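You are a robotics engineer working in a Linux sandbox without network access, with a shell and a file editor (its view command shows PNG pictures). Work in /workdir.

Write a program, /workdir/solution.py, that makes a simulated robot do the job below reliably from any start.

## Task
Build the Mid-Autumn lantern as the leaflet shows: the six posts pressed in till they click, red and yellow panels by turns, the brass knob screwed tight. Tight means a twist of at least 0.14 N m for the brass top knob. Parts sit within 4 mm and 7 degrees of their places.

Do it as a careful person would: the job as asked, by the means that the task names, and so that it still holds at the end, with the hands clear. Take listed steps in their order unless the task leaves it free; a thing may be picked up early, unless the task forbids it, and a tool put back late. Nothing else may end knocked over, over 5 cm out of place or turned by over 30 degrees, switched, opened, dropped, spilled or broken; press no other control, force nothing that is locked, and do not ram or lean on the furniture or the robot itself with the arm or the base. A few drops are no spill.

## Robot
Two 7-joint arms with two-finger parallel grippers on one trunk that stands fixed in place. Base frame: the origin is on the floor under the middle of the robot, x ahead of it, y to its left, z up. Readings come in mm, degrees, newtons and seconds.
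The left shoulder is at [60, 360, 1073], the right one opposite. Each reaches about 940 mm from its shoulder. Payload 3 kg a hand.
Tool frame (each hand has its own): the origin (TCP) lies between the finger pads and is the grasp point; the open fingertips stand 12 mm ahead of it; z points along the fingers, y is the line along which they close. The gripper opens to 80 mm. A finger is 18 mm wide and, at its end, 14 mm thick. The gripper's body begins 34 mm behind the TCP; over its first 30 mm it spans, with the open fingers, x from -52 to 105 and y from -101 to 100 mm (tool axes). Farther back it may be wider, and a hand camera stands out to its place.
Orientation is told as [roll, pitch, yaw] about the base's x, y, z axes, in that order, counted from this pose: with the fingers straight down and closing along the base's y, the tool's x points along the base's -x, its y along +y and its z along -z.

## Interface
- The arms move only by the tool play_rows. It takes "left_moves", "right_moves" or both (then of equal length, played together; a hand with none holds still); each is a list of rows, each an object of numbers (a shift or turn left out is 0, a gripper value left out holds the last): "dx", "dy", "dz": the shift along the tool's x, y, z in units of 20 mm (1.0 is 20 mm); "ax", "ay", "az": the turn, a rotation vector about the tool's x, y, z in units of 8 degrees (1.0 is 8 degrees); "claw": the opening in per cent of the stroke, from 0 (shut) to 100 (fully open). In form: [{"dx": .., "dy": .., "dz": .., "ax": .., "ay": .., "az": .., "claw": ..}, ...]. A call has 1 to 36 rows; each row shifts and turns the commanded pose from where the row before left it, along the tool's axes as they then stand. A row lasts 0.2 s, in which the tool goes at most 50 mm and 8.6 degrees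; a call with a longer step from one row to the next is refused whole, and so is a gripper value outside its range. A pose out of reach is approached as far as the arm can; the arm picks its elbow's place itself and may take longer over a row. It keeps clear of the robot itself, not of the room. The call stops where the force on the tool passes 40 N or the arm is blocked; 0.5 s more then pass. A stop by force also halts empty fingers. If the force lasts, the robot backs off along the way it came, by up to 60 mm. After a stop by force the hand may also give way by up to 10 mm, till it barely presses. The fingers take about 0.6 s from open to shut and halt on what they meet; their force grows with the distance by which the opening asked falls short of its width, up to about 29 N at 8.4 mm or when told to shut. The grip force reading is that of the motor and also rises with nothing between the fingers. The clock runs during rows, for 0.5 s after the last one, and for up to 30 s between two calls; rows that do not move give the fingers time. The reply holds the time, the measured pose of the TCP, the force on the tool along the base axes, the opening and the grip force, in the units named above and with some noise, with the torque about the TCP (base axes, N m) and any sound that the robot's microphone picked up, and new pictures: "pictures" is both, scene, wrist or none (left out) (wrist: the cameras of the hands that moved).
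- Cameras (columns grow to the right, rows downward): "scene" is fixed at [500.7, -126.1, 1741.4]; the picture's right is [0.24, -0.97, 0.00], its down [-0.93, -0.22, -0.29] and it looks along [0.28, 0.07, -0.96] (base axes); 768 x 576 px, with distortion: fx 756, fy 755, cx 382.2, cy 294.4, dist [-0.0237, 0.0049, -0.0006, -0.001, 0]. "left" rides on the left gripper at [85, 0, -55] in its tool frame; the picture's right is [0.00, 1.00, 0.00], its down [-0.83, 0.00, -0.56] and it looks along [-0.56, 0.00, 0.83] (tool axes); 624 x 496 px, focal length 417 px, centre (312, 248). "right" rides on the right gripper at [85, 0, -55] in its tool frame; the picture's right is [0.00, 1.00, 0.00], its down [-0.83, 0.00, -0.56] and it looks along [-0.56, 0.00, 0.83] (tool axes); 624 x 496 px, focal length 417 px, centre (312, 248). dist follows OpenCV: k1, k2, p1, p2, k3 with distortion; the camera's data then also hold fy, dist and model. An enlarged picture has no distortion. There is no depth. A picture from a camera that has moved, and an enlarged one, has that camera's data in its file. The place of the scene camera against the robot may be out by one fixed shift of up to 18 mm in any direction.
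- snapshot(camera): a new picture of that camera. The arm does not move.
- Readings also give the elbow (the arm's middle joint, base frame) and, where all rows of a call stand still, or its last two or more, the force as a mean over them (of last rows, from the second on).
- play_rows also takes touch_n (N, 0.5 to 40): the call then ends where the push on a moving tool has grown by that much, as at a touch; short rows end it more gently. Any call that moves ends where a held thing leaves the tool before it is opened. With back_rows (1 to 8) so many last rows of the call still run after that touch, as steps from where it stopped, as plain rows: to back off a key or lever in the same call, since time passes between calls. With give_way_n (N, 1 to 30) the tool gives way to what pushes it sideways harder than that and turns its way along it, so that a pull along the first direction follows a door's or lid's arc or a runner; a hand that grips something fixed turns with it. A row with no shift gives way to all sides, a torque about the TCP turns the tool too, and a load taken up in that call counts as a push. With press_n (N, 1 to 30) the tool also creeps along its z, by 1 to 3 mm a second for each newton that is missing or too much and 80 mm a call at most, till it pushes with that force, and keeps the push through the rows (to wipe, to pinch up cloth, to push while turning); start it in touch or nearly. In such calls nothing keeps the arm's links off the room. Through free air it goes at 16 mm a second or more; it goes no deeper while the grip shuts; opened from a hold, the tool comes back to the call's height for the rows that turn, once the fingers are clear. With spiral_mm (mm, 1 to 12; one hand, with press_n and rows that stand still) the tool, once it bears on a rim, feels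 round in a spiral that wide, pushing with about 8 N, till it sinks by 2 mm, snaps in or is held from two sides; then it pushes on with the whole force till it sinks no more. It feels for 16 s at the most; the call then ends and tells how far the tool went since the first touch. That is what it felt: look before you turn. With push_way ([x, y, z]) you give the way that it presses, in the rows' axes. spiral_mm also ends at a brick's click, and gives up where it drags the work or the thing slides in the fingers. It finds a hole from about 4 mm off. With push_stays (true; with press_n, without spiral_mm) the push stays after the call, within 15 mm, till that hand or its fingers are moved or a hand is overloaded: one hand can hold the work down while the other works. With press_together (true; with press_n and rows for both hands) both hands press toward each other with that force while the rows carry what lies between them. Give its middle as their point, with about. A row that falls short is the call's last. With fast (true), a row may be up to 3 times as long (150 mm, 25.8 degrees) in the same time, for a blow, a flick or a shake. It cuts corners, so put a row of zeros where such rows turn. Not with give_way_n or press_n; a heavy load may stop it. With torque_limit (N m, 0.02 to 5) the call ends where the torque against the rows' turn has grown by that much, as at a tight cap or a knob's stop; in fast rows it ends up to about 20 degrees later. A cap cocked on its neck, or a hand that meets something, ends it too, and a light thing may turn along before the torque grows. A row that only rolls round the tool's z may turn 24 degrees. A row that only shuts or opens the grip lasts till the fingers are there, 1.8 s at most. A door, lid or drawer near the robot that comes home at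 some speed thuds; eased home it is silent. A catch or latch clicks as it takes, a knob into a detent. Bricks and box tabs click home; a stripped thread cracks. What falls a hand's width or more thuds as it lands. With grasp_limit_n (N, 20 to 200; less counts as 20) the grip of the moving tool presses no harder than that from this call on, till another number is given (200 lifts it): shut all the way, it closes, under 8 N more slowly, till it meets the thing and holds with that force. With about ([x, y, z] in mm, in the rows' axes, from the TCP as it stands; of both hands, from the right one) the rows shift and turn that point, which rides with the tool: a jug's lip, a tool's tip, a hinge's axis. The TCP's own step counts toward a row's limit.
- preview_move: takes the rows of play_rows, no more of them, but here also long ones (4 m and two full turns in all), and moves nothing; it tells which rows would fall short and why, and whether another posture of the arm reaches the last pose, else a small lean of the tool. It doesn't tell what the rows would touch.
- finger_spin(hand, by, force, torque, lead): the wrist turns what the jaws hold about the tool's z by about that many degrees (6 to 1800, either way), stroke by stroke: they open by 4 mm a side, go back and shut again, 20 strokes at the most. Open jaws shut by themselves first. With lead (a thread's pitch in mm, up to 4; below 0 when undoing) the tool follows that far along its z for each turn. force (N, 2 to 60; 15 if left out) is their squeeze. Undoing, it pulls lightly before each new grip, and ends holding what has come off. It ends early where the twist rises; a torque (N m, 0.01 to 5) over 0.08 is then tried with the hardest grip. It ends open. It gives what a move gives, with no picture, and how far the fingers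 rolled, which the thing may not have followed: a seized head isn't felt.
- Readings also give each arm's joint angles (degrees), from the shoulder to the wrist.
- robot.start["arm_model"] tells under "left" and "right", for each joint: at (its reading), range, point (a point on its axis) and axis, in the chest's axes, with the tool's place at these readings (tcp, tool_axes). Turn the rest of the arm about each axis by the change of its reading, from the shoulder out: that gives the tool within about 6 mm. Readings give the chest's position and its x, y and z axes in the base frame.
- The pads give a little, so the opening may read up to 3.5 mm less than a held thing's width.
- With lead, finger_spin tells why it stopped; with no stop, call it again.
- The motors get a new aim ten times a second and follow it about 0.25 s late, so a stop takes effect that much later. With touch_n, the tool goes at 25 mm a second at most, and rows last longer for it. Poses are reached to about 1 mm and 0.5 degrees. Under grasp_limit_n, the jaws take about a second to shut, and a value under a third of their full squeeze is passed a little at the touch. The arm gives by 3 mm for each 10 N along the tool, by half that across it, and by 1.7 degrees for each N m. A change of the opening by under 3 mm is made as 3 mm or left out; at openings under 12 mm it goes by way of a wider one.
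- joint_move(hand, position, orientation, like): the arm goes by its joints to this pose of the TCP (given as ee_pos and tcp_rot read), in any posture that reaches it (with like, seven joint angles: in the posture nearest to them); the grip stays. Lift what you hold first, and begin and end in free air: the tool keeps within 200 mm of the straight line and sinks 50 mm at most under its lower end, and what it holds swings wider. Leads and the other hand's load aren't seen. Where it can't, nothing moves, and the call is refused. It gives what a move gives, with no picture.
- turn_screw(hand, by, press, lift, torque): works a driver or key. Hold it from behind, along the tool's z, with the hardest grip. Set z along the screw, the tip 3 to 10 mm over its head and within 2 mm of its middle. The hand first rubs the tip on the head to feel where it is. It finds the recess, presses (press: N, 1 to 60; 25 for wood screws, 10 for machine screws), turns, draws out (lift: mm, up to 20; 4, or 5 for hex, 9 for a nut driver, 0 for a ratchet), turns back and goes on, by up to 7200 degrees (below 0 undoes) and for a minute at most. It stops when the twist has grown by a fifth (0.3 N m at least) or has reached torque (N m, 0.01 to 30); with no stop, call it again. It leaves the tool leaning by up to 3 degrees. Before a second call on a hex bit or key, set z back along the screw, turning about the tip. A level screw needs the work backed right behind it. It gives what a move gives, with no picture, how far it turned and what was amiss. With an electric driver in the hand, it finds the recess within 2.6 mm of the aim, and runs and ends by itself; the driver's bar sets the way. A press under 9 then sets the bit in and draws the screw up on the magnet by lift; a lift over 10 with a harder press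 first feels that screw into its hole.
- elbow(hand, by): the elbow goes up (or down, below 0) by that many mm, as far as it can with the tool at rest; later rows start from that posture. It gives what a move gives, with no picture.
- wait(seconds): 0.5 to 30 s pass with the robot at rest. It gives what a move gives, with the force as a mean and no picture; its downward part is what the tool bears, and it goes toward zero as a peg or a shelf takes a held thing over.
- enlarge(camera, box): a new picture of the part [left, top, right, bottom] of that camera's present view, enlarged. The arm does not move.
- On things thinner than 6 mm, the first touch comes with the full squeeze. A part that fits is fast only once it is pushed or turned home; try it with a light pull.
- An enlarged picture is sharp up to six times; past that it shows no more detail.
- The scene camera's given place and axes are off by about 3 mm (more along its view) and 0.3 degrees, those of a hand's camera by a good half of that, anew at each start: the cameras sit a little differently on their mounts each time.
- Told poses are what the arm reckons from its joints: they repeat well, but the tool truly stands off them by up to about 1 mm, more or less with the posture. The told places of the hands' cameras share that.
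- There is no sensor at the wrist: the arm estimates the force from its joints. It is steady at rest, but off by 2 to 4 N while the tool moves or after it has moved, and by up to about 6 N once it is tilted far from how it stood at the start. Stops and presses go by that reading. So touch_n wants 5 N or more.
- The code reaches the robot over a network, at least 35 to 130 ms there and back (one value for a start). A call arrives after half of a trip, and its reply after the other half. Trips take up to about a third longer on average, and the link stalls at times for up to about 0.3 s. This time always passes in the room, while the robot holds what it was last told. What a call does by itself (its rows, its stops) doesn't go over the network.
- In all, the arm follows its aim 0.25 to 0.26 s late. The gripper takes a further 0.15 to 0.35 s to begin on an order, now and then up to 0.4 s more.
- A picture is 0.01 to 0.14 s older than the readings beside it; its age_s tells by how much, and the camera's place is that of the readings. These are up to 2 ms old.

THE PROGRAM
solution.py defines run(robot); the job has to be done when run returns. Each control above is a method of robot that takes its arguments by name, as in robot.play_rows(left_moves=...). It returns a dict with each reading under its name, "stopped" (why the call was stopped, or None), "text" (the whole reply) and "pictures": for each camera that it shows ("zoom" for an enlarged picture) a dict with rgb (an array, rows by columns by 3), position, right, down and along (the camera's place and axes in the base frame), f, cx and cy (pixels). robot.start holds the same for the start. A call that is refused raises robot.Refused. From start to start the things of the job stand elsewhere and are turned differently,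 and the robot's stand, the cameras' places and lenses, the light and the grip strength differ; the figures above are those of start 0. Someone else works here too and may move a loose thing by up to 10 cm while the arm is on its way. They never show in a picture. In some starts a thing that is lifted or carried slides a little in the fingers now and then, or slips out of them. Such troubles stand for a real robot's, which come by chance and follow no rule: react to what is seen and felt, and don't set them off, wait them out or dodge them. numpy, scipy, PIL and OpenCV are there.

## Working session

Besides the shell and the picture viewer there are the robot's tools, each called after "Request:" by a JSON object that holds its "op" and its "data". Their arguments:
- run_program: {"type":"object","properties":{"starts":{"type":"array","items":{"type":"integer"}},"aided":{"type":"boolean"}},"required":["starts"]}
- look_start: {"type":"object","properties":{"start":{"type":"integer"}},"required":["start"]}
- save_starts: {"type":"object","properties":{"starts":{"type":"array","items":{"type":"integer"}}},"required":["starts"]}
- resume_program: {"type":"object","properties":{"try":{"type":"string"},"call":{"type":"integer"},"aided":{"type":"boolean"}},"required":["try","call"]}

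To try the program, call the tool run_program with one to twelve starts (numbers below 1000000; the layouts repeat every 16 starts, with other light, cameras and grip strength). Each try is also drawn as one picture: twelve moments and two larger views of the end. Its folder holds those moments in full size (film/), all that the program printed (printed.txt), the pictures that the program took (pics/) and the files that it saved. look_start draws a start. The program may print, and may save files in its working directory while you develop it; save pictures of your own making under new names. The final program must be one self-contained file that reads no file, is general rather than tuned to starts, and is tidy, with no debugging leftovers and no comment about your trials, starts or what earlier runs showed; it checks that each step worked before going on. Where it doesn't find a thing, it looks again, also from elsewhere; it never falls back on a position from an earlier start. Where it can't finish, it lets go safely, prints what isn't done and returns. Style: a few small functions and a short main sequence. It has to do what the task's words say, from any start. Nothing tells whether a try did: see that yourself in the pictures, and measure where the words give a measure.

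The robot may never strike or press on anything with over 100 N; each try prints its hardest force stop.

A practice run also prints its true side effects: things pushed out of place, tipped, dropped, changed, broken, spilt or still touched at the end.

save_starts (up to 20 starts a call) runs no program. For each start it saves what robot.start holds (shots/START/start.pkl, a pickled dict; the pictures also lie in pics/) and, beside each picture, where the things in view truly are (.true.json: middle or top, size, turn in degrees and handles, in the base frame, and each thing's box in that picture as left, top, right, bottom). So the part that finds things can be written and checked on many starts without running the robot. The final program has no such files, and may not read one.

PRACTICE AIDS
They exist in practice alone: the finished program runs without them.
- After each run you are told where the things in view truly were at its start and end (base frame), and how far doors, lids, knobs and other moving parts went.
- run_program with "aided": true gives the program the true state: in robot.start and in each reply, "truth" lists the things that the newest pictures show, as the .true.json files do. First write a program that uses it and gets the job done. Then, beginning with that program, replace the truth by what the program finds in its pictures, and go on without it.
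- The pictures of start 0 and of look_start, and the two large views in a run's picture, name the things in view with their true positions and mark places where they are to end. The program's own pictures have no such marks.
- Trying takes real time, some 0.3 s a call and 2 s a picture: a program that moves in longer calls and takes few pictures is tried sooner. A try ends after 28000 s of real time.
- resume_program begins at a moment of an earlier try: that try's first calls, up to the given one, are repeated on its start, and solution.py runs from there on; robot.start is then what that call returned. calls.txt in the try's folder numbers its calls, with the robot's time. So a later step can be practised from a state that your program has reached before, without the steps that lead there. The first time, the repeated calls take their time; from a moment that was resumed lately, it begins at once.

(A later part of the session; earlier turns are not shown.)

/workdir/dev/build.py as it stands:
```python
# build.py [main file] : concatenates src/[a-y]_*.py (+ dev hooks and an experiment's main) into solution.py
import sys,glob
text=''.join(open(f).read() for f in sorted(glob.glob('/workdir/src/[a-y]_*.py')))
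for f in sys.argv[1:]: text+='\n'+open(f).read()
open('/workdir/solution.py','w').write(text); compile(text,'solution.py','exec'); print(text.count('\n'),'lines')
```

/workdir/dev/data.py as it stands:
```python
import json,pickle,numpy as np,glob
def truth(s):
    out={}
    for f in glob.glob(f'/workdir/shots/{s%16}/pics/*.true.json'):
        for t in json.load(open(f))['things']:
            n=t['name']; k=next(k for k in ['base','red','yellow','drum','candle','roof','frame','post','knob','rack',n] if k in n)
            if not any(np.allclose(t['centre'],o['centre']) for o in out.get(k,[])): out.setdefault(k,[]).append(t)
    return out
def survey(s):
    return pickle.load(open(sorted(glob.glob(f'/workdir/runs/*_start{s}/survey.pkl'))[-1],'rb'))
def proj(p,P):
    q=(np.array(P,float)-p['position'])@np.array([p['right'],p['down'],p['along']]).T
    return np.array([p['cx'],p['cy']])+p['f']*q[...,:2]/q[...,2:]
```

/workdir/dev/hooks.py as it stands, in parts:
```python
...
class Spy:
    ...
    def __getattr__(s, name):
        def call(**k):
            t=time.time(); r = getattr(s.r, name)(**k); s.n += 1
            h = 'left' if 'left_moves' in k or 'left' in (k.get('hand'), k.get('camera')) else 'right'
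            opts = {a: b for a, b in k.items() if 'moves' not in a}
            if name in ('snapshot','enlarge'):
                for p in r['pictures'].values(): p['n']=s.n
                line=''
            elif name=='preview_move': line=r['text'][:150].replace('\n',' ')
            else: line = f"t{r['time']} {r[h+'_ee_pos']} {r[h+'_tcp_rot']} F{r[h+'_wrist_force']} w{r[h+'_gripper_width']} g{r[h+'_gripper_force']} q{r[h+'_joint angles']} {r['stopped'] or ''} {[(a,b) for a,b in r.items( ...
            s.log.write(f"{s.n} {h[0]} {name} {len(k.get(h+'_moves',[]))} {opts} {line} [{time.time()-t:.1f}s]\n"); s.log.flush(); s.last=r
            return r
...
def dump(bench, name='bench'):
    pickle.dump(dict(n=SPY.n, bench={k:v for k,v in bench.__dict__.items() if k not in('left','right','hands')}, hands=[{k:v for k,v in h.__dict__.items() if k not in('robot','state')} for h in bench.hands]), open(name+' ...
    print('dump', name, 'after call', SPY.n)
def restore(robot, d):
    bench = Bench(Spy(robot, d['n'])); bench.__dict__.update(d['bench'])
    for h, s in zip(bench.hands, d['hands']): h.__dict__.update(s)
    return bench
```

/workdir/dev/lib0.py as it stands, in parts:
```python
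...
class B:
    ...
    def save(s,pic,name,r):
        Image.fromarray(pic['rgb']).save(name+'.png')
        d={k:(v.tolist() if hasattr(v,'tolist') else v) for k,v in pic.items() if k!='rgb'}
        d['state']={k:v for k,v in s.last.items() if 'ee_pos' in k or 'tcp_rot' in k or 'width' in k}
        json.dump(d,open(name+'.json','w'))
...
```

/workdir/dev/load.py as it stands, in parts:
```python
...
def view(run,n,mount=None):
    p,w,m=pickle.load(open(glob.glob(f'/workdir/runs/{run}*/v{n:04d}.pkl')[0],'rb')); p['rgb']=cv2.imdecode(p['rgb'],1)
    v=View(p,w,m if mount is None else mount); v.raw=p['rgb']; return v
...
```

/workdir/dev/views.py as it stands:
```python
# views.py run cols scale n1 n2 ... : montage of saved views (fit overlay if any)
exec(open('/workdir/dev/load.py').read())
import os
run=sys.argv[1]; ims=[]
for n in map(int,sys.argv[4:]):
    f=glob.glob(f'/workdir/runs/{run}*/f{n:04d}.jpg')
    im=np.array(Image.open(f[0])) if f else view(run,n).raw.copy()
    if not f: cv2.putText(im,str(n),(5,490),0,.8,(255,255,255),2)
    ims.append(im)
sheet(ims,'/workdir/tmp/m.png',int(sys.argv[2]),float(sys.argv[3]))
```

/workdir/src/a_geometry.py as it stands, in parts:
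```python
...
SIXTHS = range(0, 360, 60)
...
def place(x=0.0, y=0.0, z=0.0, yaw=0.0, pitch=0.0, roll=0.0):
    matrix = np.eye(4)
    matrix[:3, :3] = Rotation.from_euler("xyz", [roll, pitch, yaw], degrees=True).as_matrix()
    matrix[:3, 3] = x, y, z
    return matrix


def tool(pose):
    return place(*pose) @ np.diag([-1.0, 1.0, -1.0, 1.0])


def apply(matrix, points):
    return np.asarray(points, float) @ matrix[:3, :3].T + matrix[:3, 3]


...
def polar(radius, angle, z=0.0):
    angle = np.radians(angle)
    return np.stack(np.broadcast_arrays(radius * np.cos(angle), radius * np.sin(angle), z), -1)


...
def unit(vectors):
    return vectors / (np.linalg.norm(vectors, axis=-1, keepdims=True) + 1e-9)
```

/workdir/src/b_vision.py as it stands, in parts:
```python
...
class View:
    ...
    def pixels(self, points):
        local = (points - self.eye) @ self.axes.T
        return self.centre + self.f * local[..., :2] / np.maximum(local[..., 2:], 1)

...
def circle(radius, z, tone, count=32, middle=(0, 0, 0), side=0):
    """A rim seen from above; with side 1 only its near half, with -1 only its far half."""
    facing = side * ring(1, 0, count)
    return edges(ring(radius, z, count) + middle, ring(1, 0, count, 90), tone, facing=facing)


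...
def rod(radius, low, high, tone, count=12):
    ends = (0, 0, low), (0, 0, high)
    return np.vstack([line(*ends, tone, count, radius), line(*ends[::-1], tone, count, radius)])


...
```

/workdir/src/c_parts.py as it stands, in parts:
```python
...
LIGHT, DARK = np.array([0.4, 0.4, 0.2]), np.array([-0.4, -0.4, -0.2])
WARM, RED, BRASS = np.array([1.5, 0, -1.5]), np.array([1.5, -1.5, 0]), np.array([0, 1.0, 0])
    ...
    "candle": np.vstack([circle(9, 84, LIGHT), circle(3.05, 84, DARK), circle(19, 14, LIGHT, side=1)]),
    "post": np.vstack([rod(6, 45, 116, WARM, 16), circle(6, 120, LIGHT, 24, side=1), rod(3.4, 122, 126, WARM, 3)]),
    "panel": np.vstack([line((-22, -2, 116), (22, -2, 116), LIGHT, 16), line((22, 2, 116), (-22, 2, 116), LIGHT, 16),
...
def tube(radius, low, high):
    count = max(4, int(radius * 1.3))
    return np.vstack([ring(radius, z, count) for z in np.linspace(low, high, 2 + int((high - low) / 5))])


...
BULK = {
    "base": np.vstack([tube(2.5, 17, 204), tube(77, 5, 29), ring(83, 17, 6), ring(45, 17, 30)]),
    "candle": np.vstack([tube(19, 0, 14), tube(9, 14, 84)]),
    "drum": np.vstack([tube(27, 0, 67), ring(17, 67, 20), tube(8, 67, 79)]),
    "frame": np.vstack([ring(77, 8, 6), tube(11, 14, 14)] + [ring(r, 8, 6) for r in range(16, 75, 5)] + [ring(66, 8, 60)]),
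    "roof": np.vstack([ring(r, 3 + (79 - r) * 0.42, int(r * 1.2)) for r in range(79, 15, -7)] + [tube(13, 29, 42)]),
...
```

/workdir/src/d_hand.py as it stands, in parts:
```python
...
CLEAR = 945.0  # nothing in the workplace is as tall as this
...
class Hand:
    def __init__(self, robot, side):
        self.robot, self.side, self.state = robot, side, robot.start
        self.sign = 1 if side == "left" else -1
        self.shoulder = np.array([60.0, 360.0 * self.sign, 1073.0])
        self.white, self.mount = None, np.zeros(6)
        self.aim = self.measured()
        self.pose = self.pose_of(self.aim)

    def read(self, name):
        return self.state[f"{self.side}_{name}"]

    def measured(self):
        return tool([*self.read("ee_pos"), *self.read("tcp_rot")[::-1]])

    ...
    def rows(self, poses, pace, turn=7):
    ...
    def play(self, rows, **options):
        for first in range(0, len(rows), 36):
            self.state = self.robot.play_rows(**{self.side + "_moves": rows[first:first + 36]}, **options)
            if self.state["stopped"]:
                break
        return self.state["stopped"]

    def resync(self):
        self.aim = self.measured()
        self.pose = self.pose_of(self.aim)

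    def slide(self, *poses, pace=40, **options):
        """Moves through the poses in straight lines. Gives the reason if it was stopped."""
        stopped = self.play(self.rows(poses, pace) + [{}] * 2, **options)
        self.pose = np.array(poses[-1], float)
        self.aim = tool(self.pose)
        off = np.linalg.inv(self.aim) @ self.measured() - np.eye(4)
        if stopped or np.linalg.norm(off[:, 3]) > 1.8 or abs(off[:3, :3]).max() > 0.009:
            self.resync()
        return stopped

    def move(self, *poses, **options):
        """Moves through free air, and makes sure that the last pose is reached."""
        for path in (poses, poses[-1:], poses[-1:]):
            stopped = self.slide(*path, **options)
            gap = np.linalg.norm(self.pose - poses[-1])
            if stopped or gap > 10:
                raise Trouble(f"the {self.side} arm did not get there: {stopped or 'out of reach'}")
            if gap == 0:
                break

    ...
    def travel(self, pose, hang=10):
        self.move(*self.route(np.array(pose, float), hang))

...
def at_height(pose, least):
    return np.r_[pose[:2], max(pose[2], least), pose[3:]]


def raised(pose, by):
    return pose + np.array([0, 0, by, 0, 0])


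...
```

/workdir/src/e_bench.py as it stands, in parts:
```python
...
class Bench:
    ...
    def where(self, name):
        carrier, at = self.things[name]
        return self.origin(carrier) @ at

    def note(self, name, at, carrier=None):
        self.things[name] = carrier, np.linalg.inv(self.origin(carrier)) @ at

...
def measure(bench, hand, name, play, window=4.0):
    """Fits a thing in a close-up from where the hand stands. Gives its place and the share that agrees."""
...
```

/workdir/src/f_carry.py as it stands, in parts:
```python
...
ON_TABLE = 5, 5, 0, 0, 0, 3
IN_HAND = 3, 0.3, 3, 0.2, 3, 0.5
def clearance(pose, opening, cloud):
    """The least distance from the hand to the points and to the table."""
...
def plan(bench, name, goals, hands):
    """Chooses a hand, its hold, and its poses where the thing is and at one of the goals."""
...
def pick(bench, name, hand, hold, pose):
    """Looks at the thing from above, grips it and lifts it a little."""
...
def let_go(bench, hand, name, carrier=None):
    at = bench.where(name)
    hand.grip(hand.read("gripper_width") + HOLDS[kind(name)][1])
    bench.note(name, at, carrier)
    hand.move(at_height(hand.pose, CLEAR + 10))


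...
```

View /workdir/tmp/m.png

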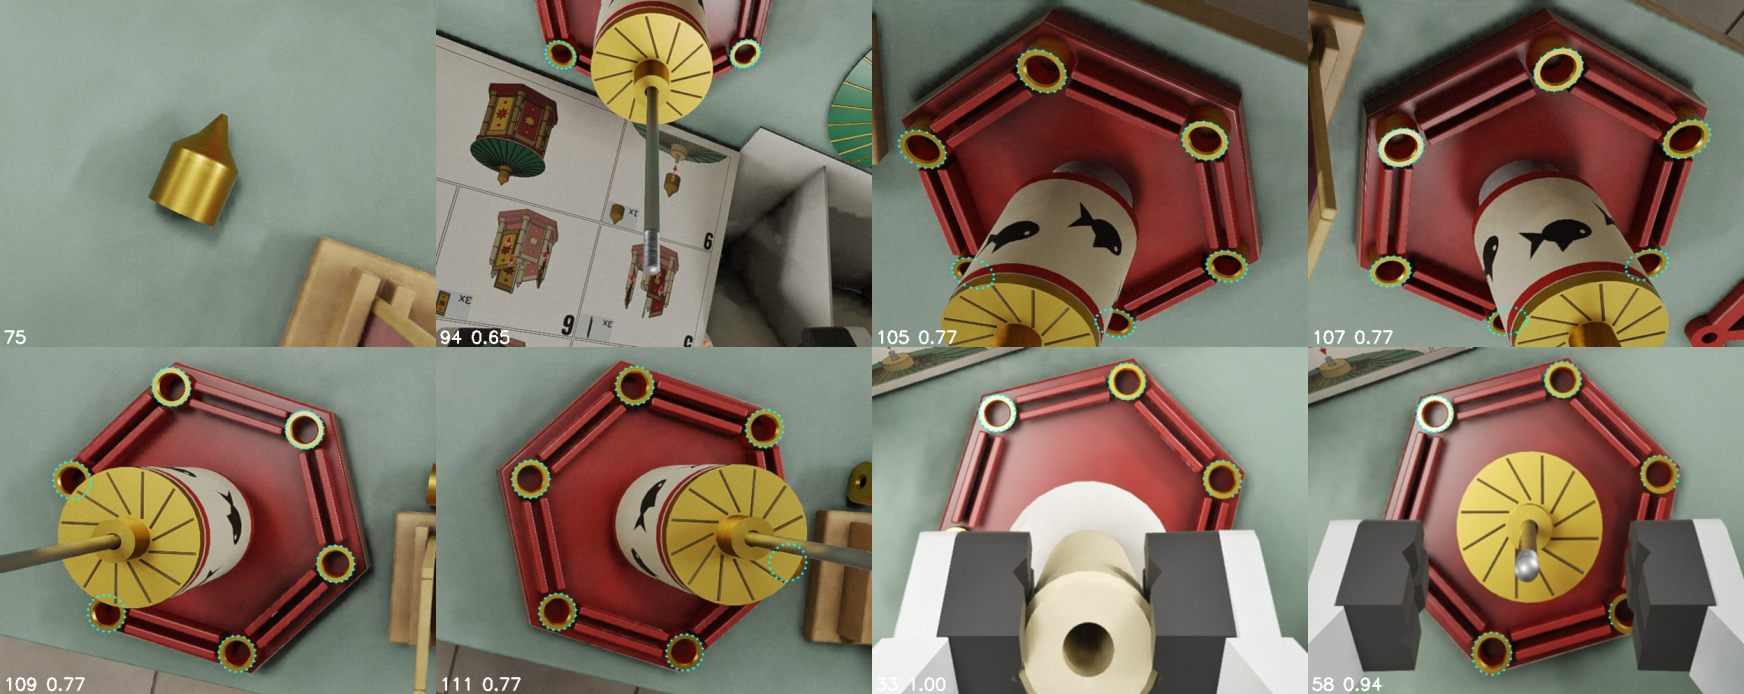

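View /workdir/runs/012_start0/film/10_183s.png

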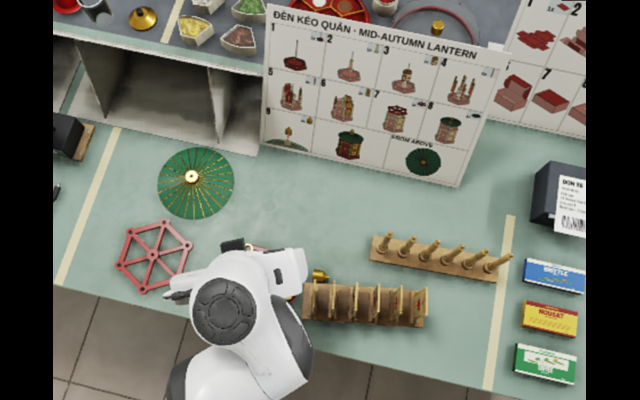

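```bash
cd /workdir
cat > dev/x4.py <<'E'
def run(robot):
    bench=restore(robot,pickle.load(open('/workdir/runs/012_start0/b3.pkl','rb')))
    del bench.things['lying knob']
    for i in range(6):
        name=f'post {5-i}'
        seat=place(*polar(68,60*i,17))
        hand,hold,src,dst=plan(bench,name,[bench.where('base')@seat],[bench.right])
        pick(bench,name,hand,hold,src)
        hand.travel(at_height(dst,CLEAR+hold[2]),hold[2])
        hand.move(raised(dst,24))
        at,ag=measure(bench,hand,name,IN_HAND,3)
        base,ag=measure(bench,hand,'base',ON_TABLE); bench.note('base',base)
        dst[:3]=apply(base@seat,(0,0,hold[2]))
        hand.move(raised(dst,16))
        print(hand.slide(raised(dst,-2),pace=4,touch_n=7), hand.pose-dst, hand.read('wrist_force'))
        r=hand.play([{}]*(10 if i<3 else 20),press_n=28 if i<4 else 15,push_way=(-hand.measured()[2,:3]).tolist()); hand.resync(); print(hand.pose-dst,hand.read('wrist_force'))
        if i<2: print(hand.state['text'], list(hand.state))
        else: print([l for l in hand.state['text'].split('\n') if 'click' in l or 'sound' in l])
        let_go(bench,hand,name,'base')
        at,ag=measure(bench,hand,name,(2,2,5,1,1,0)); print('post at',(np.linalg.inv(bench.where('base')@seat)@at)[:3,3])
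        bench.things[name]='base',seat
    dump(bench,'b4')
E
python dev/build.py dev/hooks.py dev/x4.py
```

```text
745 lines
```

Request:
{"op": "resume_program", "data": {"try": "012_start0", "call": 111}}

```text
start 0: the program crashed; ended at 230 s after 17 calls; force stops 0; side effects: none; picture: runs/013_start0/film.png
truly, at the start (base frame, mm): lantern base middle [824.0, -41.0, 822.0], turned -94.0 degrees; red silk panel middle [626.0, -97.0, 790.0], turned 9.0 degrees; yellow silk panel middle [644.0, -207.0, 790.0], turned 9.0 degrees; red silk panel middle [632.0, -132.0, 790.0], turned 9.0 degrees; shadow drum middle [664.0, 267.0, 759.0], turned 13.0 degrees; yellow silk panel middle [650.0, -244.0, 790.0], turned 9.0 degrees; red silk panel middle [638.0, -169.0, 790.0], turned 9.0 degrees; yellow silk panel middle [657.0, -284.0, 790.0], turned 9.0 degrees; green lantern roof middle [805.0, 195.0, 741.0], turned -90.0 degrees; electric candle middle [674.0, 192.0, 762.0], turned 8.0 degrees; six-sided top frame middle [655.0, 75.0, 727.0], turned -90.0 degrees; bamboo post middle [755.0, -202.0, 797.0], turned 3.0 degrees; bamboo post middle [757.0, -244.0, 797.0], turned 3.0 degrees; bamboo post middle [759.0, -286.0, 797.0], turned 3.0 degrees; bamboo post middle [761.0, -328.0, 797.0], turned 3.0 degrees; bamboo post middle [763.0, -370.0, 797.0], turned 3.0 degrees
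truly, at the end (base frame, mm): lantern base middle [634.0, 21.0, 822.0], turned -94.0 degrees; red silk panel middle [626.0, -97.0, 790.0], turned 9.0 degrees; yellow silk panel middle [644.0, -207.0, 790.0], turned 9.0 degrees; red silk panel middle [632.0, -132.0, 790.0], turned 9.0 degrees; shadow drum middle [634.0, 21.0, 797.0], turned -52.0 degrees; yellow silk panel middle [650.0, -244.0, 790.0], turned 9.0 degrees; red silk panel middle [638.0, -169.0, 790.0], turned 9.0 degrees; yellow silk panel middle [657.0, -284.0, 790.0], turned 9.0 degrees; green lantern roof middle [805.0, 195.0, 741.0], turned -90.0 degrees; electric candle middle [634.0, 21.0, 778.0], turned -22.0 degrees; six-sided top frame middle [640.0, 229.0, 727.0], turned 60.0 degrees; bamboo post middle [695.0, 50.0, 802.0], turned 11.0 degrees; bamboo post middle [757.0, -244.0, 797.0], turned 3.0 degrees; bamboo post middle [759.0, -286.0, 797.0], turned 3.0 degrees; bamboo post middle [761.0, -328.0, 797.0], turned 3.0 degrees; bamboo post middle [763.0, -370.0, 797.0], turned 3.0 degrees
plan post 5 right (0, 0, 111, 0, 0, 12) 10.1 [ 754.62 -200.76  843.     46.9     0.  ] [692.51  49.65 847.96  55.58  -0.  ]
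picked post 5 11.5
stopped in row 6 (right hand): the force on the tool changed by as much as was asked; the commanded pose now lies on the row's line, as far along as the tool got [-0.73  0.34  0.74  0.12  0.  ] [-0.4, -1.2, 2.5]
[ 1.77  1.74 -0.66  0.22 -0.8 ] [-5.0, -4.3, 27.5]
time: 226.7
left_ee_pos: [479.8, 449.8, 1080.1]
left_tcp_rot: [-0.1, 0.0, 0.0]
left_wrist_force: [-0.9, 1.5, -0.9]
left_mean force: [-0.89, 1.42, -0.87]
left_wrist_torque: [-0.09, -0.03, 0.15]
left_gripper_width: 15.8
left_gripper_force: 0.0
left_joint angles: [-8.3, -20.8, -3.5, 139.3, -1.3, 61.5, -11.0]
left_elbow: [25.0, 360.1, 1397.8]
right_ee_pos: [694.5, 51.4, 847.3]
right_tcp_rot: [-0.2, -0.8, 55.8]
right_wrist_force: [-5.0, -4.3, 27.5]
right_mean force: [-4.69, -3.9, 23.51]
right_wrist_torque: [0.03, -0.12, 0.02]
right_gripper_width: 11.5
right_gripper_force: 29.5
right_joint angles: [32.9, 52.7, 0.1, 71.3, 0.0, 55.2, -22.9]
right_elbow: [312.8, -196.0, 1199.0]
right joints allow a turn about the tool's z of: [160.0, -200.0]
chest position: [-0.6, 0.1, 1073.0]
chest axes: [[1.0, 0.0, 0.0007], [0.0, 1.0, 0.0001], [-0.0007, -0.0001, 1.0]]
heard: snap ['stopped', 'text', 'time', 'left_ee_pos', 'left_tcp_rot', 'left_wrist_force', 'left_mean force', 'left_wrist_torque', 'left_gripper_width', 'left_gripper_force', 'left_joint angles', 'left_elbow', 'right_ee_pos', 'right_tcp_rot', 'right_wrist_force', 'right_mean force', 'right_wrist_torque', 'right_gripper_width', 'right_gripper_force', 'right_joint angles', 'right_elbow', "right joints allow a turn about the tool's z of", 'chest position', 'chest axes', 'heard', 'pictures']
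Traceback (most recent call last):
  File "solution.py", line 742, in run
    let_go(bench,hand,name,'base')
    ~~~~~~^^^^^^^^^^^^^^^^^^^^^^^^
  File "solution.py", line 668, in let_go
    hand.move(at_height(hand.pose, CLEAR + 10))
    ~~~~~~~~~^^^^^^^^^^^^^^^^^^^^^^^^^^^^^^^^^^
  File "solution.py", line 414, in move
    raise Trouble(f"the {self.side} arm did not get there: {stopped or 'out of reach'}")
<run_path>.Trouble: the right arm did not get there: out of reach
```

```bash
cd /workdir; sed -i "s/{\[(a,b) for a,b in r.items() if 'sound' in a\]}/{r.get('heard','')}/; s/{r\['stopped'\] or ''}/{(r['stopped'] or '')[:110]}/" dev/hooks.py; cat runs/013_start0/log.txt | cut -c1-270;  python dev/views.py 013 3 0.8 $(ls runs/013_start0/v*.pkl | sed 's/.*v0*//;s/.pkl//')
```

```text
112 r preview_move 11 {} every row is in reach [3.4s]
113 r preview_move 11 {} every row is in reach [0.4s]
114 r play_rows 29 {} t207.9 [753.9, -201.1, 955.5] [0.0, -0.3, 46.9] F[-1.7, -0.3, 1.1] w29.5 g0.0 q[17.9, 35.3, -6.5, 85.0, 4.5, 59.7, -36.5]  [] [9.8s]
115 r enlarge 0 {'camera': 'right', 'box': [227, 112, 396, 247]}  [1.3s]
   fit [115] [ 755.55 -201.64  732.  ] rpy[ 0.    0.   46.91] moved[ 0.93 -0.88  0.  ] agree 0.82
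116 r play_rows 3 {} t209.3 [753.8, -201.0, 955.6] [0.0, -0.3, 46.9] F[-1.8, -0.3, 1.2] w25.6 g0.1 q[17.9, 35.3, -6.5, 85.0, 4.5, 59.6, -36.5]  [] [1.9s]
117 r play_rows 5 {} t211.0 [755.2, -201.8, 875.5] [0.1, -0.1, 46.9] F[-0.5, -0.2, 1.0] w25.6 g0.0 q[17.3, 41.8, -5.6, 86.3, 4.9, 52.1, -36.8]  [] [2.1s]
118 r play_rows 3 {'touch_n': 8} t213.3 [755.0, -201.7, 843.4] [0.1, -0.1, 46.9] F[0.1, -0.7, 1.8] w25.6 g0.1 q[17.0, 44.8, -5.2, 86.3, 5.0, 49.2, -36.9]  [] [2.9s]
119 r play_rows 3 {} t214.9 [755.0, -201.7, 843.4] [0.1, -0.1, 46.9] F[0.0, -0.8, 2.0] w11.5 g29.2 q[17.0, 44.8, -5.2, 86.3, 5.0, 49.2, -36.9]  [] [3.1s]
120 r play_rows 15 {} t218.5 [691.5, 49.8, 1056.5] [0.0, 0.0, 55.7] F[-0.7, 0.0, 1.0] w11.5 g28.8 q[33.5, 41.8, -1.0, 58.9, 0.7, 79.3, -23.0]  [] [8.2s]
121 r play_rows 7 {} t220.5 [692.0, 50.2, 872.3] [0.1, 0.0, 55.7] F[-0.1, -0.9, 0.5] w11.5 g29.1 q[33.1, 50.2, -0.1, 71.6, 0.2, 58.2, -22.8]  [] [4.8s]
122 r enlarge 0 {'camera': 'right', 'box': [89, 144, 532, 496]}  [1.3s]
   fit [122] [692.93  50.69 763.96] rpy[-0.02 -0.38 55.7 ] moved[0.51 0.51 3.06] agree 0.74
123 r enlarge 0 {'camera': 'right', 'box': [58, 0, 624, 450]}  [1.2s]
   fit [123] [631.37  20.35 719.96] rpy[ 0.    0.   25.53] moved[0.2  0.05 0.  ] agree 0.85
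124 r play_rows 3 {} t222.2 [692.3, 50.1, 865.0] [0.0, 0.0, 55.7] F[-0.6, -1.3, 1.4] w11.5 g29.2 q[33.0, 50.9, -0.1, 71.6, 0.2, 57.5, -22.8]  [] [3.3s]
125 r play_rows 7 {'touch_n': 7} t224.1 [692.0, 50.0, 848.7] [0.0, 0.0, 55.7] F[-0.4, -1.2, 2.5] w11.5 g28.9 q[33.0, 52.3, 0.0, 71.6, 0.1, 56.1, -22.8] stopped in row 6 (right hand): the force on the tool changed by as much as was asked; the commanded pose now lies on t
126 r play_rows 10 {'press_n': 28, 'push_way': [-0.0, -0.0, 1.0]} t226.7 [694.5, 51.4, 847.3] [-0.2, -0.8, 55.8] F[-5.0, -4.3, 27.5] w11.5 g29.5 q[32.9, 52.7, 0.1, 71.3, 0.0, 55.2, -22.9]  [] [9.4s]
127 r play_rows 3 {} t228.5 [695.3, 51.5, 846.6] [0.1, -0.7, 55.8] F[-0.9, -0.7, 1.0] w25.6 g0.0 q[32.7, 52.9, 0.3, 70.9, 0.1, 55.6, -23.0]  [] [4.1s]
128 r play_rows 5 {} t230.1 [693.3, 51.5, 937.6] [0.0, 0.0, 55.8] F[-0.2, -0.9, 0.3] w25.6 g0.1 q[32.7, 46.1, 0.5, 69.0, -0.4, 64.9, -22.6]  [] [2.6s]
```

View /workdir/tmp/m.png

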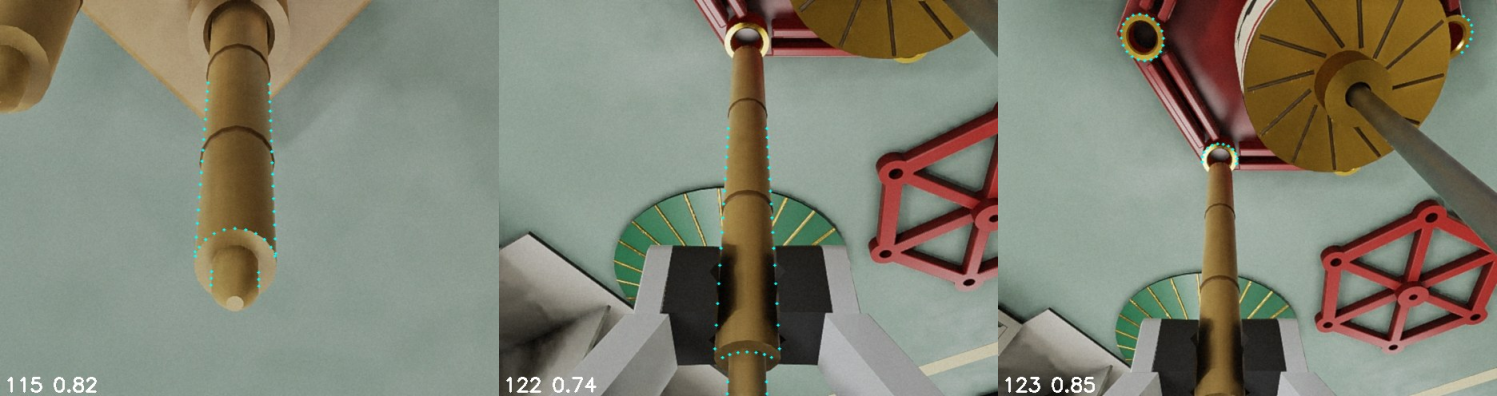

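```bash
cd /workdir; cat > tmp/t6.py <<'E'
exec(open('/workdir/dev/load.py').read())
def prof(v,M,zs,r=6):
    d=unit((v.eye-M[:3,3])*(1,1,0)); P=M[:3,3]+d*r+np.outer(zs,M[:3,2]); u=v.pixels(P).astype('f4')
    return cv2.remap(v.rgb,u[:,:1].copy(),u[:,1:].copy(),cv2.INTER_LINEAR)[:,0]
v=view('013',115); M=place(755.55,-201.64,732); zs=np.arange(15,124,.25); p=prof(v,M,zs)[:,0]
from scipy.ndimage import median_filter
d=p-median_filter(p,21); print([(z,round(float(x),2)) for z,x in zip(zs,d) if abs(x)>.025])
v=view('013',122); M=place(692.42,50.18,760.9); zs=np.arange(-6,126,.25); p=prof(v,M,zs); print(p[:48:2,0],p[-48::2,0]); p=p[:,0]
d=p-median_filter(p,21); print([(z,round(float(x),2)) for z,x in zip(zs,d) if abs(x)>.025])
Image.fromarray(np.hstack([cv2.resize(v.raw[0:200,240:390],None,fx=4,fy=4,interpolation=cv2.INTER_CUBIC),cv2.resize(v.raw[296:496,240:390],None,fx=4,fy=4,interpolation=cv2.INTER_CUBIC)])).save('tmp/m.png')
E
python tmp/t6.py
```

```text
[(np.float64(15.0), -0.06), (np.float64(15.25), -0.05), (np.float64(15.5), -0.04), (np.float64(15.75), -0.03), (np.float64(39.25), -0.04), (np.float64(39.5), -0.09), (np.float64(39.75), -0.13), (np.float64(40.0), -0.15), (np.float64(40.25), -0.15), (np.float64(40.5), -0.15), (np.float64(40.75), -0.12), (np.float64(41.0), -0.1), (np.float64(41.25), -0.06), (np.float64(41.5), -0.03), (np.float64(81.5), -0.07), (np.float64(81.75), -0.12), (np.float64(82.0), -0.14), (np.float64(82.25), -0.15), (np.float64(82.5), -0.13), (np.float64(82.75), -0.11), (np.float64(83.0), -0.08), (np.float64(83.25), -0.06), (np.float64(83.5), -0.03), (np.float64(120.25), 0.04), (np.float64(120.5), 0.08), (np.float64(120.75), 0.08), (np.float64(121.0), 0.07), (np.float64(121.25), 0.06), (np.float64(121.5), 0.04), (np.float64(123.0), -0.03), (np.float64(123.25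), -0.03), (np.float64(123.5), -0.03), (np.float64(123.75), -0.04)]
[0.9  0.84 0.76 0.69 0.62 0.55 0.48 0.41 0.34 0.28 0.24 0.22 0.22 0.24 0.28 0.34 0.4  0.47 0.52 0.55 0.57 0.6  0.64 0.67] [0.93 0.94 0.95 0.95 0.96 0.96 0.97 0.98 0.98 0.98 0.97 0.98 0.97 0.97 0.7  0.63 0.63 0.69 0.77 0.84 0.86 0.89 0.94 0.94]
[(np.float64(-6.0), 0.17), (np.float64(-5.75), 0.14), (np.float64(-5.5), 0.11), (np.float64(-5.25), 0.07), (np.float64(-5.0), 0.03), (np.float64(-1.0), -0.05), (np.float64(-0.75), -0.06), (np.float64(-0.5), -0.06), (np.float64(-0.25), -0.07), (np.float64(0.0), -0.06), (np.float64(0.25), -0.06), (np.float64(0.5), -0.04), (np.float64(40.0), -0.04), (np.float64(40.25), -0.09), (np.float64(40.5), -0.13), (np.float64(40.75), -0.16), (np.float64(41.0), -0.17), (np.float64(41.25), -0.17), (np.float64(41.5), -0.14), (np.float64(41.75), -0.1), (np.float64(42.0), -0.05), (np.float64(82.5), -0.08), (np.float64(82.75), -0.18), (np.float64(83.0), -0.25), (np.float64(83.25), -0.28), (np.float64(83.5), -0.28), (np.float64(83.75), -0.26), (np.float64(84.0), -0.23), (np.float64(84.25), -0.18), (np.float64(84.5), -0.11), (np.float64(121.0), -0.14), (np.float64(121.25), -0.21), (np.float64(121.5), -0.21), (np.float64(121.75), -0.2), (np.float64(122.0), -0.21), (np.float64(122.25), -0.19), (np.float64(122.5), -0.15), (np.float64(122.75), -0.13), (np.float64(123.0), -0.07), (np.float64(125.0), 0.05), (np.float64(125.25), 0.05), (np.float64(125.5), 0.05), (np.float64(125.75), 0.05)]
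```

View /workdir/tmp/m.png

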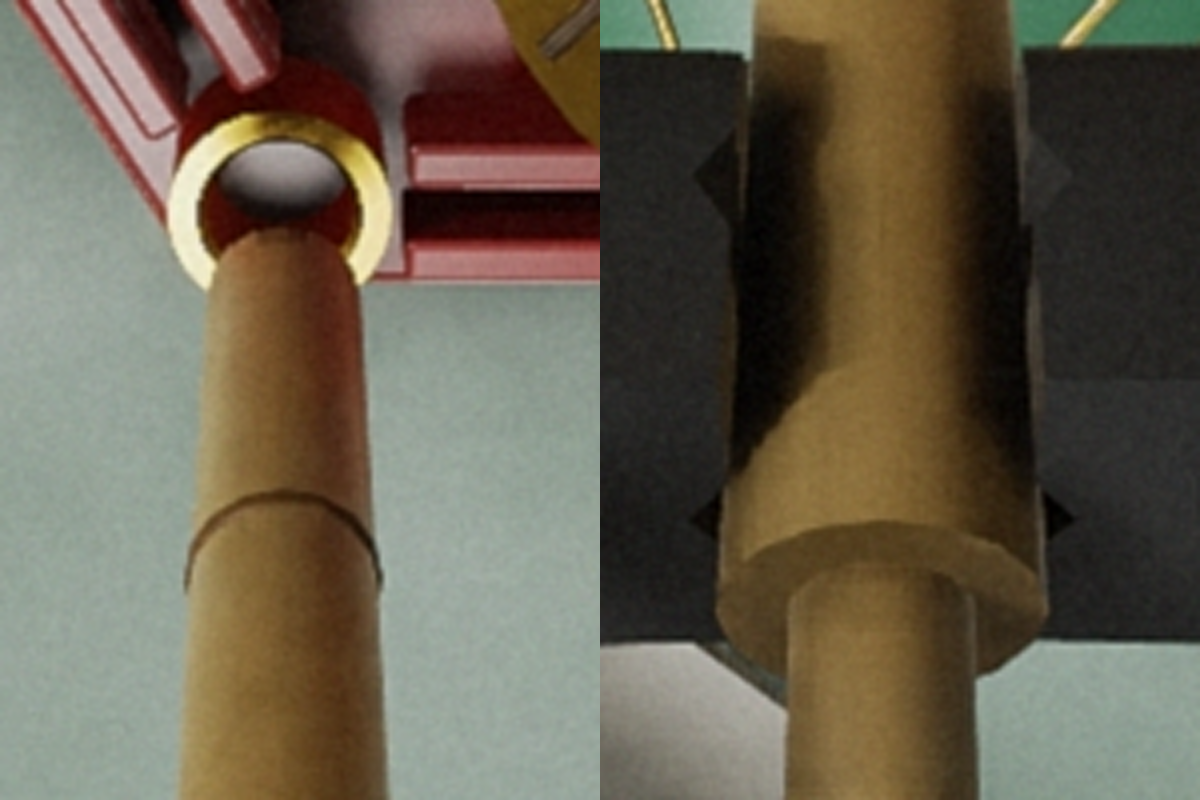

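```bash
cd /workdir; python - <<'E'
s=open('src/c_parts.py').read()
s=s.replace('''"post": np.vstack([rod(6, 45, 116, WARM, 16), circle(6, 120, LIGHT, 24, side=1), rod(3.4, 122, 126, WARM, 3)]),''',
'''"post": np.vstack([rod(6, 25, 116, WARM, 16), rod(3.4, 122, 126, WARM, 3)] + [
        circle(6, node + edge, LIGHT * edge, 24, side=1) for node in (40, 82) for edge in (-0.8, 0.8)]),''')
open('src/c_parts.py','w').write(s)
s=open('src/d_hand.py').read()
a=s.index('    def slide('); b=s.index('    def move(')
s=s[:a]+'''    def slide(self, *poses, pace=40, **options):
        """Moves through the poses in straight lines. Gives the reason if it was stopped."""
        start, goal = self.pose, np.array(poses[-1], float)
        stopped = self.play(self.rows(poses, pace) + [{}] * 2, **options)
        if stopped:
            way = goal[:3] - start[:3]
            goal = start + (goal - start) * ((self.measured()[:3, 3] - start[:3]) @ way) / max(way @ way, 1e-6)
        self.pose, self.aim = goal, tool(goal)
        off = np.linalg.inv(self.aim) @ self.measured() - np.eye(4)
        if np.linalg.norm(off[:, 3]) > 1.8 or abs(off[:3, :3]).max() > 0.009:
            self.resync()
        return stopped

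    def push(self, depth):
        """Bears down as if to go so much deeper, and eases off again."""
        self.play(self.rows([raised(self.pose, -depth)] * 2 + [self.pose], 2) + [{}] * 2)

'''+s[b:]
s=s.replace('''            if self.state["stopped"]:
''','''            self.heard += str(self.state.get("heard", ""))
            if self.state["stopped"]:
''').replace("self.white, self.mount = None, np.zeros(6)","self.white, self.mount, self.heard = None, np.zeros(6), \"\"")
open('src/d_hand.py','w').write(s)
E
cat > dev/x4.py <<'E'
def run(robot):
    bench=restore(robot,pickle.load(open('/workdir/runs/012_start0/b3.pkl','rb')))
    del bench.things['lying knob']
    for i in range(6):
        name=f'post {5-i}'
        seat=place(*polar(68,60*i,17))
        hand,hold,src,dst=plan(bench,name,[bench.where('base')@seat],[bench.right])
        pick(bench,name,hand,hold,src)
        hand.travel(at_height(dst,CLEAR+hold[2]),hold[2])
        at,ag=measure(bench,hand,name,IN_HAND,3)
        base,ag=measure(bench,hand,'base',ON_TABLE); bench.note('base',base)
        dst[:3]=apply(base@seat,(0,0,hold[2]))
        hand.move(raised(dst,18)); hand.heard=''
        hand.slide(raised(dst,-2),pace=4,touch_n=7); print( hand.pose-dst, hand.read('wrist_force'),hand.heard)
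        for d in (3,5,7,9):
            if i%2: hand.push(d)
            else:
                p=hand.pose; hand.play(hand.rows([raised(p,-d)],2)+[{}]*2); print(hand.read('wrist_force'),hand.measured()[:3,3]-p[:3],hand.read('tcp_rot')); hand.pose=raised(p,-d); hand.aim=tool(hand.pose); hand.slide(p,pace=2)
            print(d,hand.heard)
            if 'snap' in hand.heard: break
        let_go(bench,hand,name,'base')
        base,ag=measure(bench,hand,'base',ON_TABLE); bench.note('base',base)
        at,ag=measure(bench,hand,name,(2,2,5,1,1,0)); print('post at',(np.linalg.inv(bench.where('base')@seat)@at)[:3,3])
        bench.things[name]='base',seat
    dump(bench,'b4')
E
python dev/build.py dev/hooks.py dev/x4.py
```

```text
757 lines
```

Request:
{"op": "resume_program", "data": {"try": "012_start0", "call": 111}}

```text
start 0: the program ran to its end; ended at 416 s after 137 calls; force stops 0; side effects: none; picture: runs/014_start0/film.png
truly, at the start (base frame, mm): lantern base middle [824.0, -41.0, 822.0], turned -94.0 degrees; red silk panel middle [626.0, -97.0, 790.0], turned 9.0 degrees; yellow silk panel middle [644.0, -207.0, 790.0], turned 9.0 degrees; red silk panel middle [632.0, -132.0, 790.0], turned 9.0 degrees; shadow drum middle [664.0, 267.0, 759.0], turned 13.0 degrees; yellow silk panel middle [650.0, -244.0, 790.0], turned 9.0 degrees; red silk panel middle [638.0, -169.0, 790.0], turned 9.0 degrees; yellow silk panel middle [657.0, -284.0, 790.0], turned 9.0 degrees; green lantern roof middle [805.0, 195.0, 741.0], turned -90.0 degrees; electric candle middle [674.0, 192.0, 762.0], turned 8.0 degrees; six-sided top frame middle [655.0, 75.0, 727.0], turned -90.0 degrees; bamboo post middle [755.0, -202.0, 797.0], turned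 3.0 degrees; bamboo post middle [757.0, -244.0, 797.0], turned 3.0 degrees; bamboo post middle [759.0, -286.0, 797.0], turned 3.0 degrees; bamboo post middle [761.0, -328.0, 797.0], turned 3.0 degrees; bamboo post middle [763.0, -370.0, 797.0], turned 3.0 degrees
truly, at the end (base frame, mm): lantern base middle [628.0, 18.0, 822.0], turned -95.0 degrees; red silk panel middle [626.0, -97.0, 790.0], turned 9.0 degrees; yellow silk panel middle [644.0, -207.0, 790.0], turned 9.0 degrees; red silk panel middle [632.0, -132.0, 790.0], turned 9.0 degrees; shadow drum middle [628.0, 17.0, 797.0], turned -53.0 degrees; yellow silk panel middle [650.0, -244.0, 790.0], turned 9.0 degrees; red silk panel middle [638.0, -169.0, 790.0], turned 9.0 degrees; yellow silk panel middle [657.0, -284.0, 790.0], turned 9.0 degrees; green lantern roof middle [805.0, 195.0, 741.0], turned -90.0 degrees; six-sided top frame middle [640.0, 229.0, 727.0], turned 60.0 degrees; bamboo post middle [689.0, 46.0, 802.0], turned 10.0 degrees; bamboo post middle [633.0, 85.0, 803.0], turned -22.0 degrees; bamboo post middle [572.0, 56.0, 802.0], turned -20.0 degrees; bamboo post middle [566.0, -11.0, 802.0], turned -20.0 degrees; bamboo post middle [622.0, -50.0, 802.0], turned -19.0 degrees; bamboo post middle [683.0, -21.0, 803.0], turned 24.0 degrees
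plan post 5 right (0, 0, 111, 0, 0, 12) 10.1 [ 754.62 -200.76  843.     46.9     0.  ] [692.51  49.65 847.96  55.58  -0.  ]
picked post 5 11.5
[0.   0.   0.84 0.   0.  ] [-0.4, -0.4, 2.8] 
[-0.8, -0.6, 7.3] [ 0.23  0.31 -0.1 ] [0.0, -0.1, 55.4]
3 
[-1.1, -0.2, 9.8] [ 0.43  0.51 -0.4 ] [0.0, -0.2, 55.5]
5 
[-1.0, -0.8, 12.4] [ 0.53  0.71 -0.3 ] [-0.1, -0.2, 55.4]
7 
[-2.2, -0.2, 14.5] [ 0.23  0.71 -1.4 ] [-0.1, -0.3, 55.4]
9 snap
post at [-0.2  -0.18  1.15]
plan post 4 right (0, 0, 111, 0, 0, 12) 10.4 [ 756.01 -242.73  843.     46.9     0.  ] [636.52  87.41 847.96  25.47  -0.  ]
picked post 4 11.5
[ 0.    0.   -0.06  0.    0.  ] [0.3, -0.2, 1.9] 
3 
5 
7 
9 
post at [-0.6  -0.15  2.83]
plan post 3 right (0, 0, 111, 0, 0, 12) 10.7 [ 757.4  -284.71  843.     46.9     0.  ] [574.67  58.21 847.96  25.56  -0.  ]
picked post 3 11.5
[ 0.  0. -2.  0.  0.] [-0.5, -1.1, 4.2] 
[-1.0, -2.2, 10.3] [0.26 0.64 1.34] [-0.1, -0.2, 25.6]
3 
[-1.0, -2.2, 13.0] [0.76 1.14 1.14] [-0.1, -0.3, 25.6]
5 
[-2.6, -3.2, 15.6] [ 1.06  0.34 -0.06] [0.1, -0.3, 25.6]
7 snap
post at [-0.15 -0.05  0.74]
plan post 2 right (0, 0, 111, 0, 0, 12) 10.7 [ 758.8  -326.69  843.     46.9     0.  ] [569.16  -9.43 847.96  25.48  -0.  ]
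picked post 2 11.5
[ 0.    0.   -1.06  0.    0.  ] [-0.7, -0.9, 2.3] 
3 
5 
7 
9 snap
post at [-0.51 -0.03  2.47]
plan post 1 right (0, 0, 111, 0, 0, 12) 10.7 [ 760.19 -368.67  843.     46.9     0.  ] [624.12 -48.69 847.96  25.52  -0.  ]
picked post 1 11.5
[0.   0.   0.74 0.   0.  ] [1.1, -0.6, 3.6] 
[0.6, -0.9, 9.0] [-0.28 -0.02 -0.5 ] [0.3, -0.1, 25.9]
3 
[0.3, -1.1, 12.6] [ 0.22  0.38 -0.6 ] [0.3, -0.1, 25.9]
5 
[0.8, -1.2, 15.7] [ 0.02  0.68 -0.5 ] [0.3, -0.2, 25.9]
7 
[-0.7, -1.1, 18.5] [ 0.12  0.48 -1.5 ] [0.2, -0.2, 25.9]
9 snap
post at [ 0.33 -0.   -0.22]
plan post 0 right (0, 0, 111, 0, 0, 12) 10.6 [ 761.58 -410.64  843.      1.9     0.  ] [683.84 -20.96 847.96  25.36  -0.  ]
picked post 0 11.9
[0.   0.   0.44 0.   0.  ] [0.3, -1.2, 1.2] 
3 
5 
7 
9 
post at [-0.25  0.01  1.98]
dump b4 after call 248
```

```bash
cd /workdir
cat > tmp/t7.py <<'E'
exec(open('/workdir/dev/load.py').read())
base=place(0,0,720); rodp=apply(base,tube(2.5,17,204)); posts=np.vstack([apply(base@place(*polar(68,a,17)),BULK['post']) for a in SIXTHS]); drum=apply(base@place(z=37),BULK['drum'])
for rise in (0,4):
  for p,x in[(12,18),(15,16),(15,17),(18,15),(20,14),(20,13),(25,10),(25,11),(30,7)]:
    out=[]
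    for z in (114,117,119):
        T=base@place(*polar(58.9,30,17+rise),120)@tool((x,0,z,0,p)); pose=np.r_[T[:3,3],120,p]
        out.append([round(float(min(clearance(pose,o,c) for o in (3,12))),1) for c in(rodp,posts,drum)])
    print(rise,p,x,out)
E
python tmp/t7.py; python dev/views.py 014 3 0.8 $(ls runs/014_start0/v*.pkl | sed 's/.*v0*//;s/.pkl//' | tail -6)
```

```text
0 12 18 [[3.5, 0.1, 21.1], [3.8, 0.7, 23.5], [3.5, 0.9, 25.1]]
0 15 16 [[3.4, 1.6, 20.9], [3.8, 2.0, 23.1], [3.3, 2.5, 24.7]]
0 15 17 [[4.3, 0.6, 21.1], [4.8, 1.1, 23.3], [4.3, 1.6, 24.9]]
0 18 15 [[4.3, 1.7, 20.6], [4.7, 2.2, 22.8], [4.3, 3.2, 24.3]]
0 20 14 [[4.7, 2.0, 20.2], [5.0, 2.7, 22.3], [4.7, 3.5, 23.9]]
0 20 13 [[3.7, 2.7, 20.0], [4.0, 3.5, 22.1], [3.7, 4.2, 23.6]]
0 25 10 [[4.1, 3.1, 18.8], [4.3, 4.3, 20.8], [4.2, 5.1, 22.4]]
0 25 11 [[5.1, 2.3, 19.0], [5.2, 3.5, 21.0], [5.1, 4.3, 22.5]]
0 30 7 [[4.6, 3.5, 17.7], [4.6, 4.9, 19.9], [4.6, 5.8, 21.4]]
4 12 18 [[3.7, 0.8, 24.3], [3.5, 1.2, 26.8], [3.7, 1.6, 28.5]]
4 15 16 [[3.6, 2.2, 23.9], [3.7, 3.0, 26.3], [3.6, 3.5, 28.0]]
4 15 17 [[4.5, 1.3, 24.1], [4.6, 2.0, 26.5], [4.5, 2.5, 28.2]]
4 18 15 [[4.4, 2.6, 23.5], [4.8, 3.8, 25.9], [4.4, 4.4, 27.5]]
4 20 14 [[4.7, 3.0, 23.1], [5.2, 4.4, 25.4], [4.7, 5.1, 27.0]]
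4 20 13 [[3.7, 3.8, 22.8], [4.3, 5.3, 25.1], [3.7, 6.0, 26.7]]
4 25 10 [[4.1, 4.7, 21.6], [4.6, 6.0, 23.9], [4.1, 7.4, 25.6]]
4 25 11 [[5.1, 3.9, 21.8], [5.5, 5.3, 24.1], [5.1, 6.8, 25.7]]
4 30 7 [[4.5, 5.3, 20.6], [4.9, 6.8, 23.1], [4.5, 7.7, 24.7]]
```

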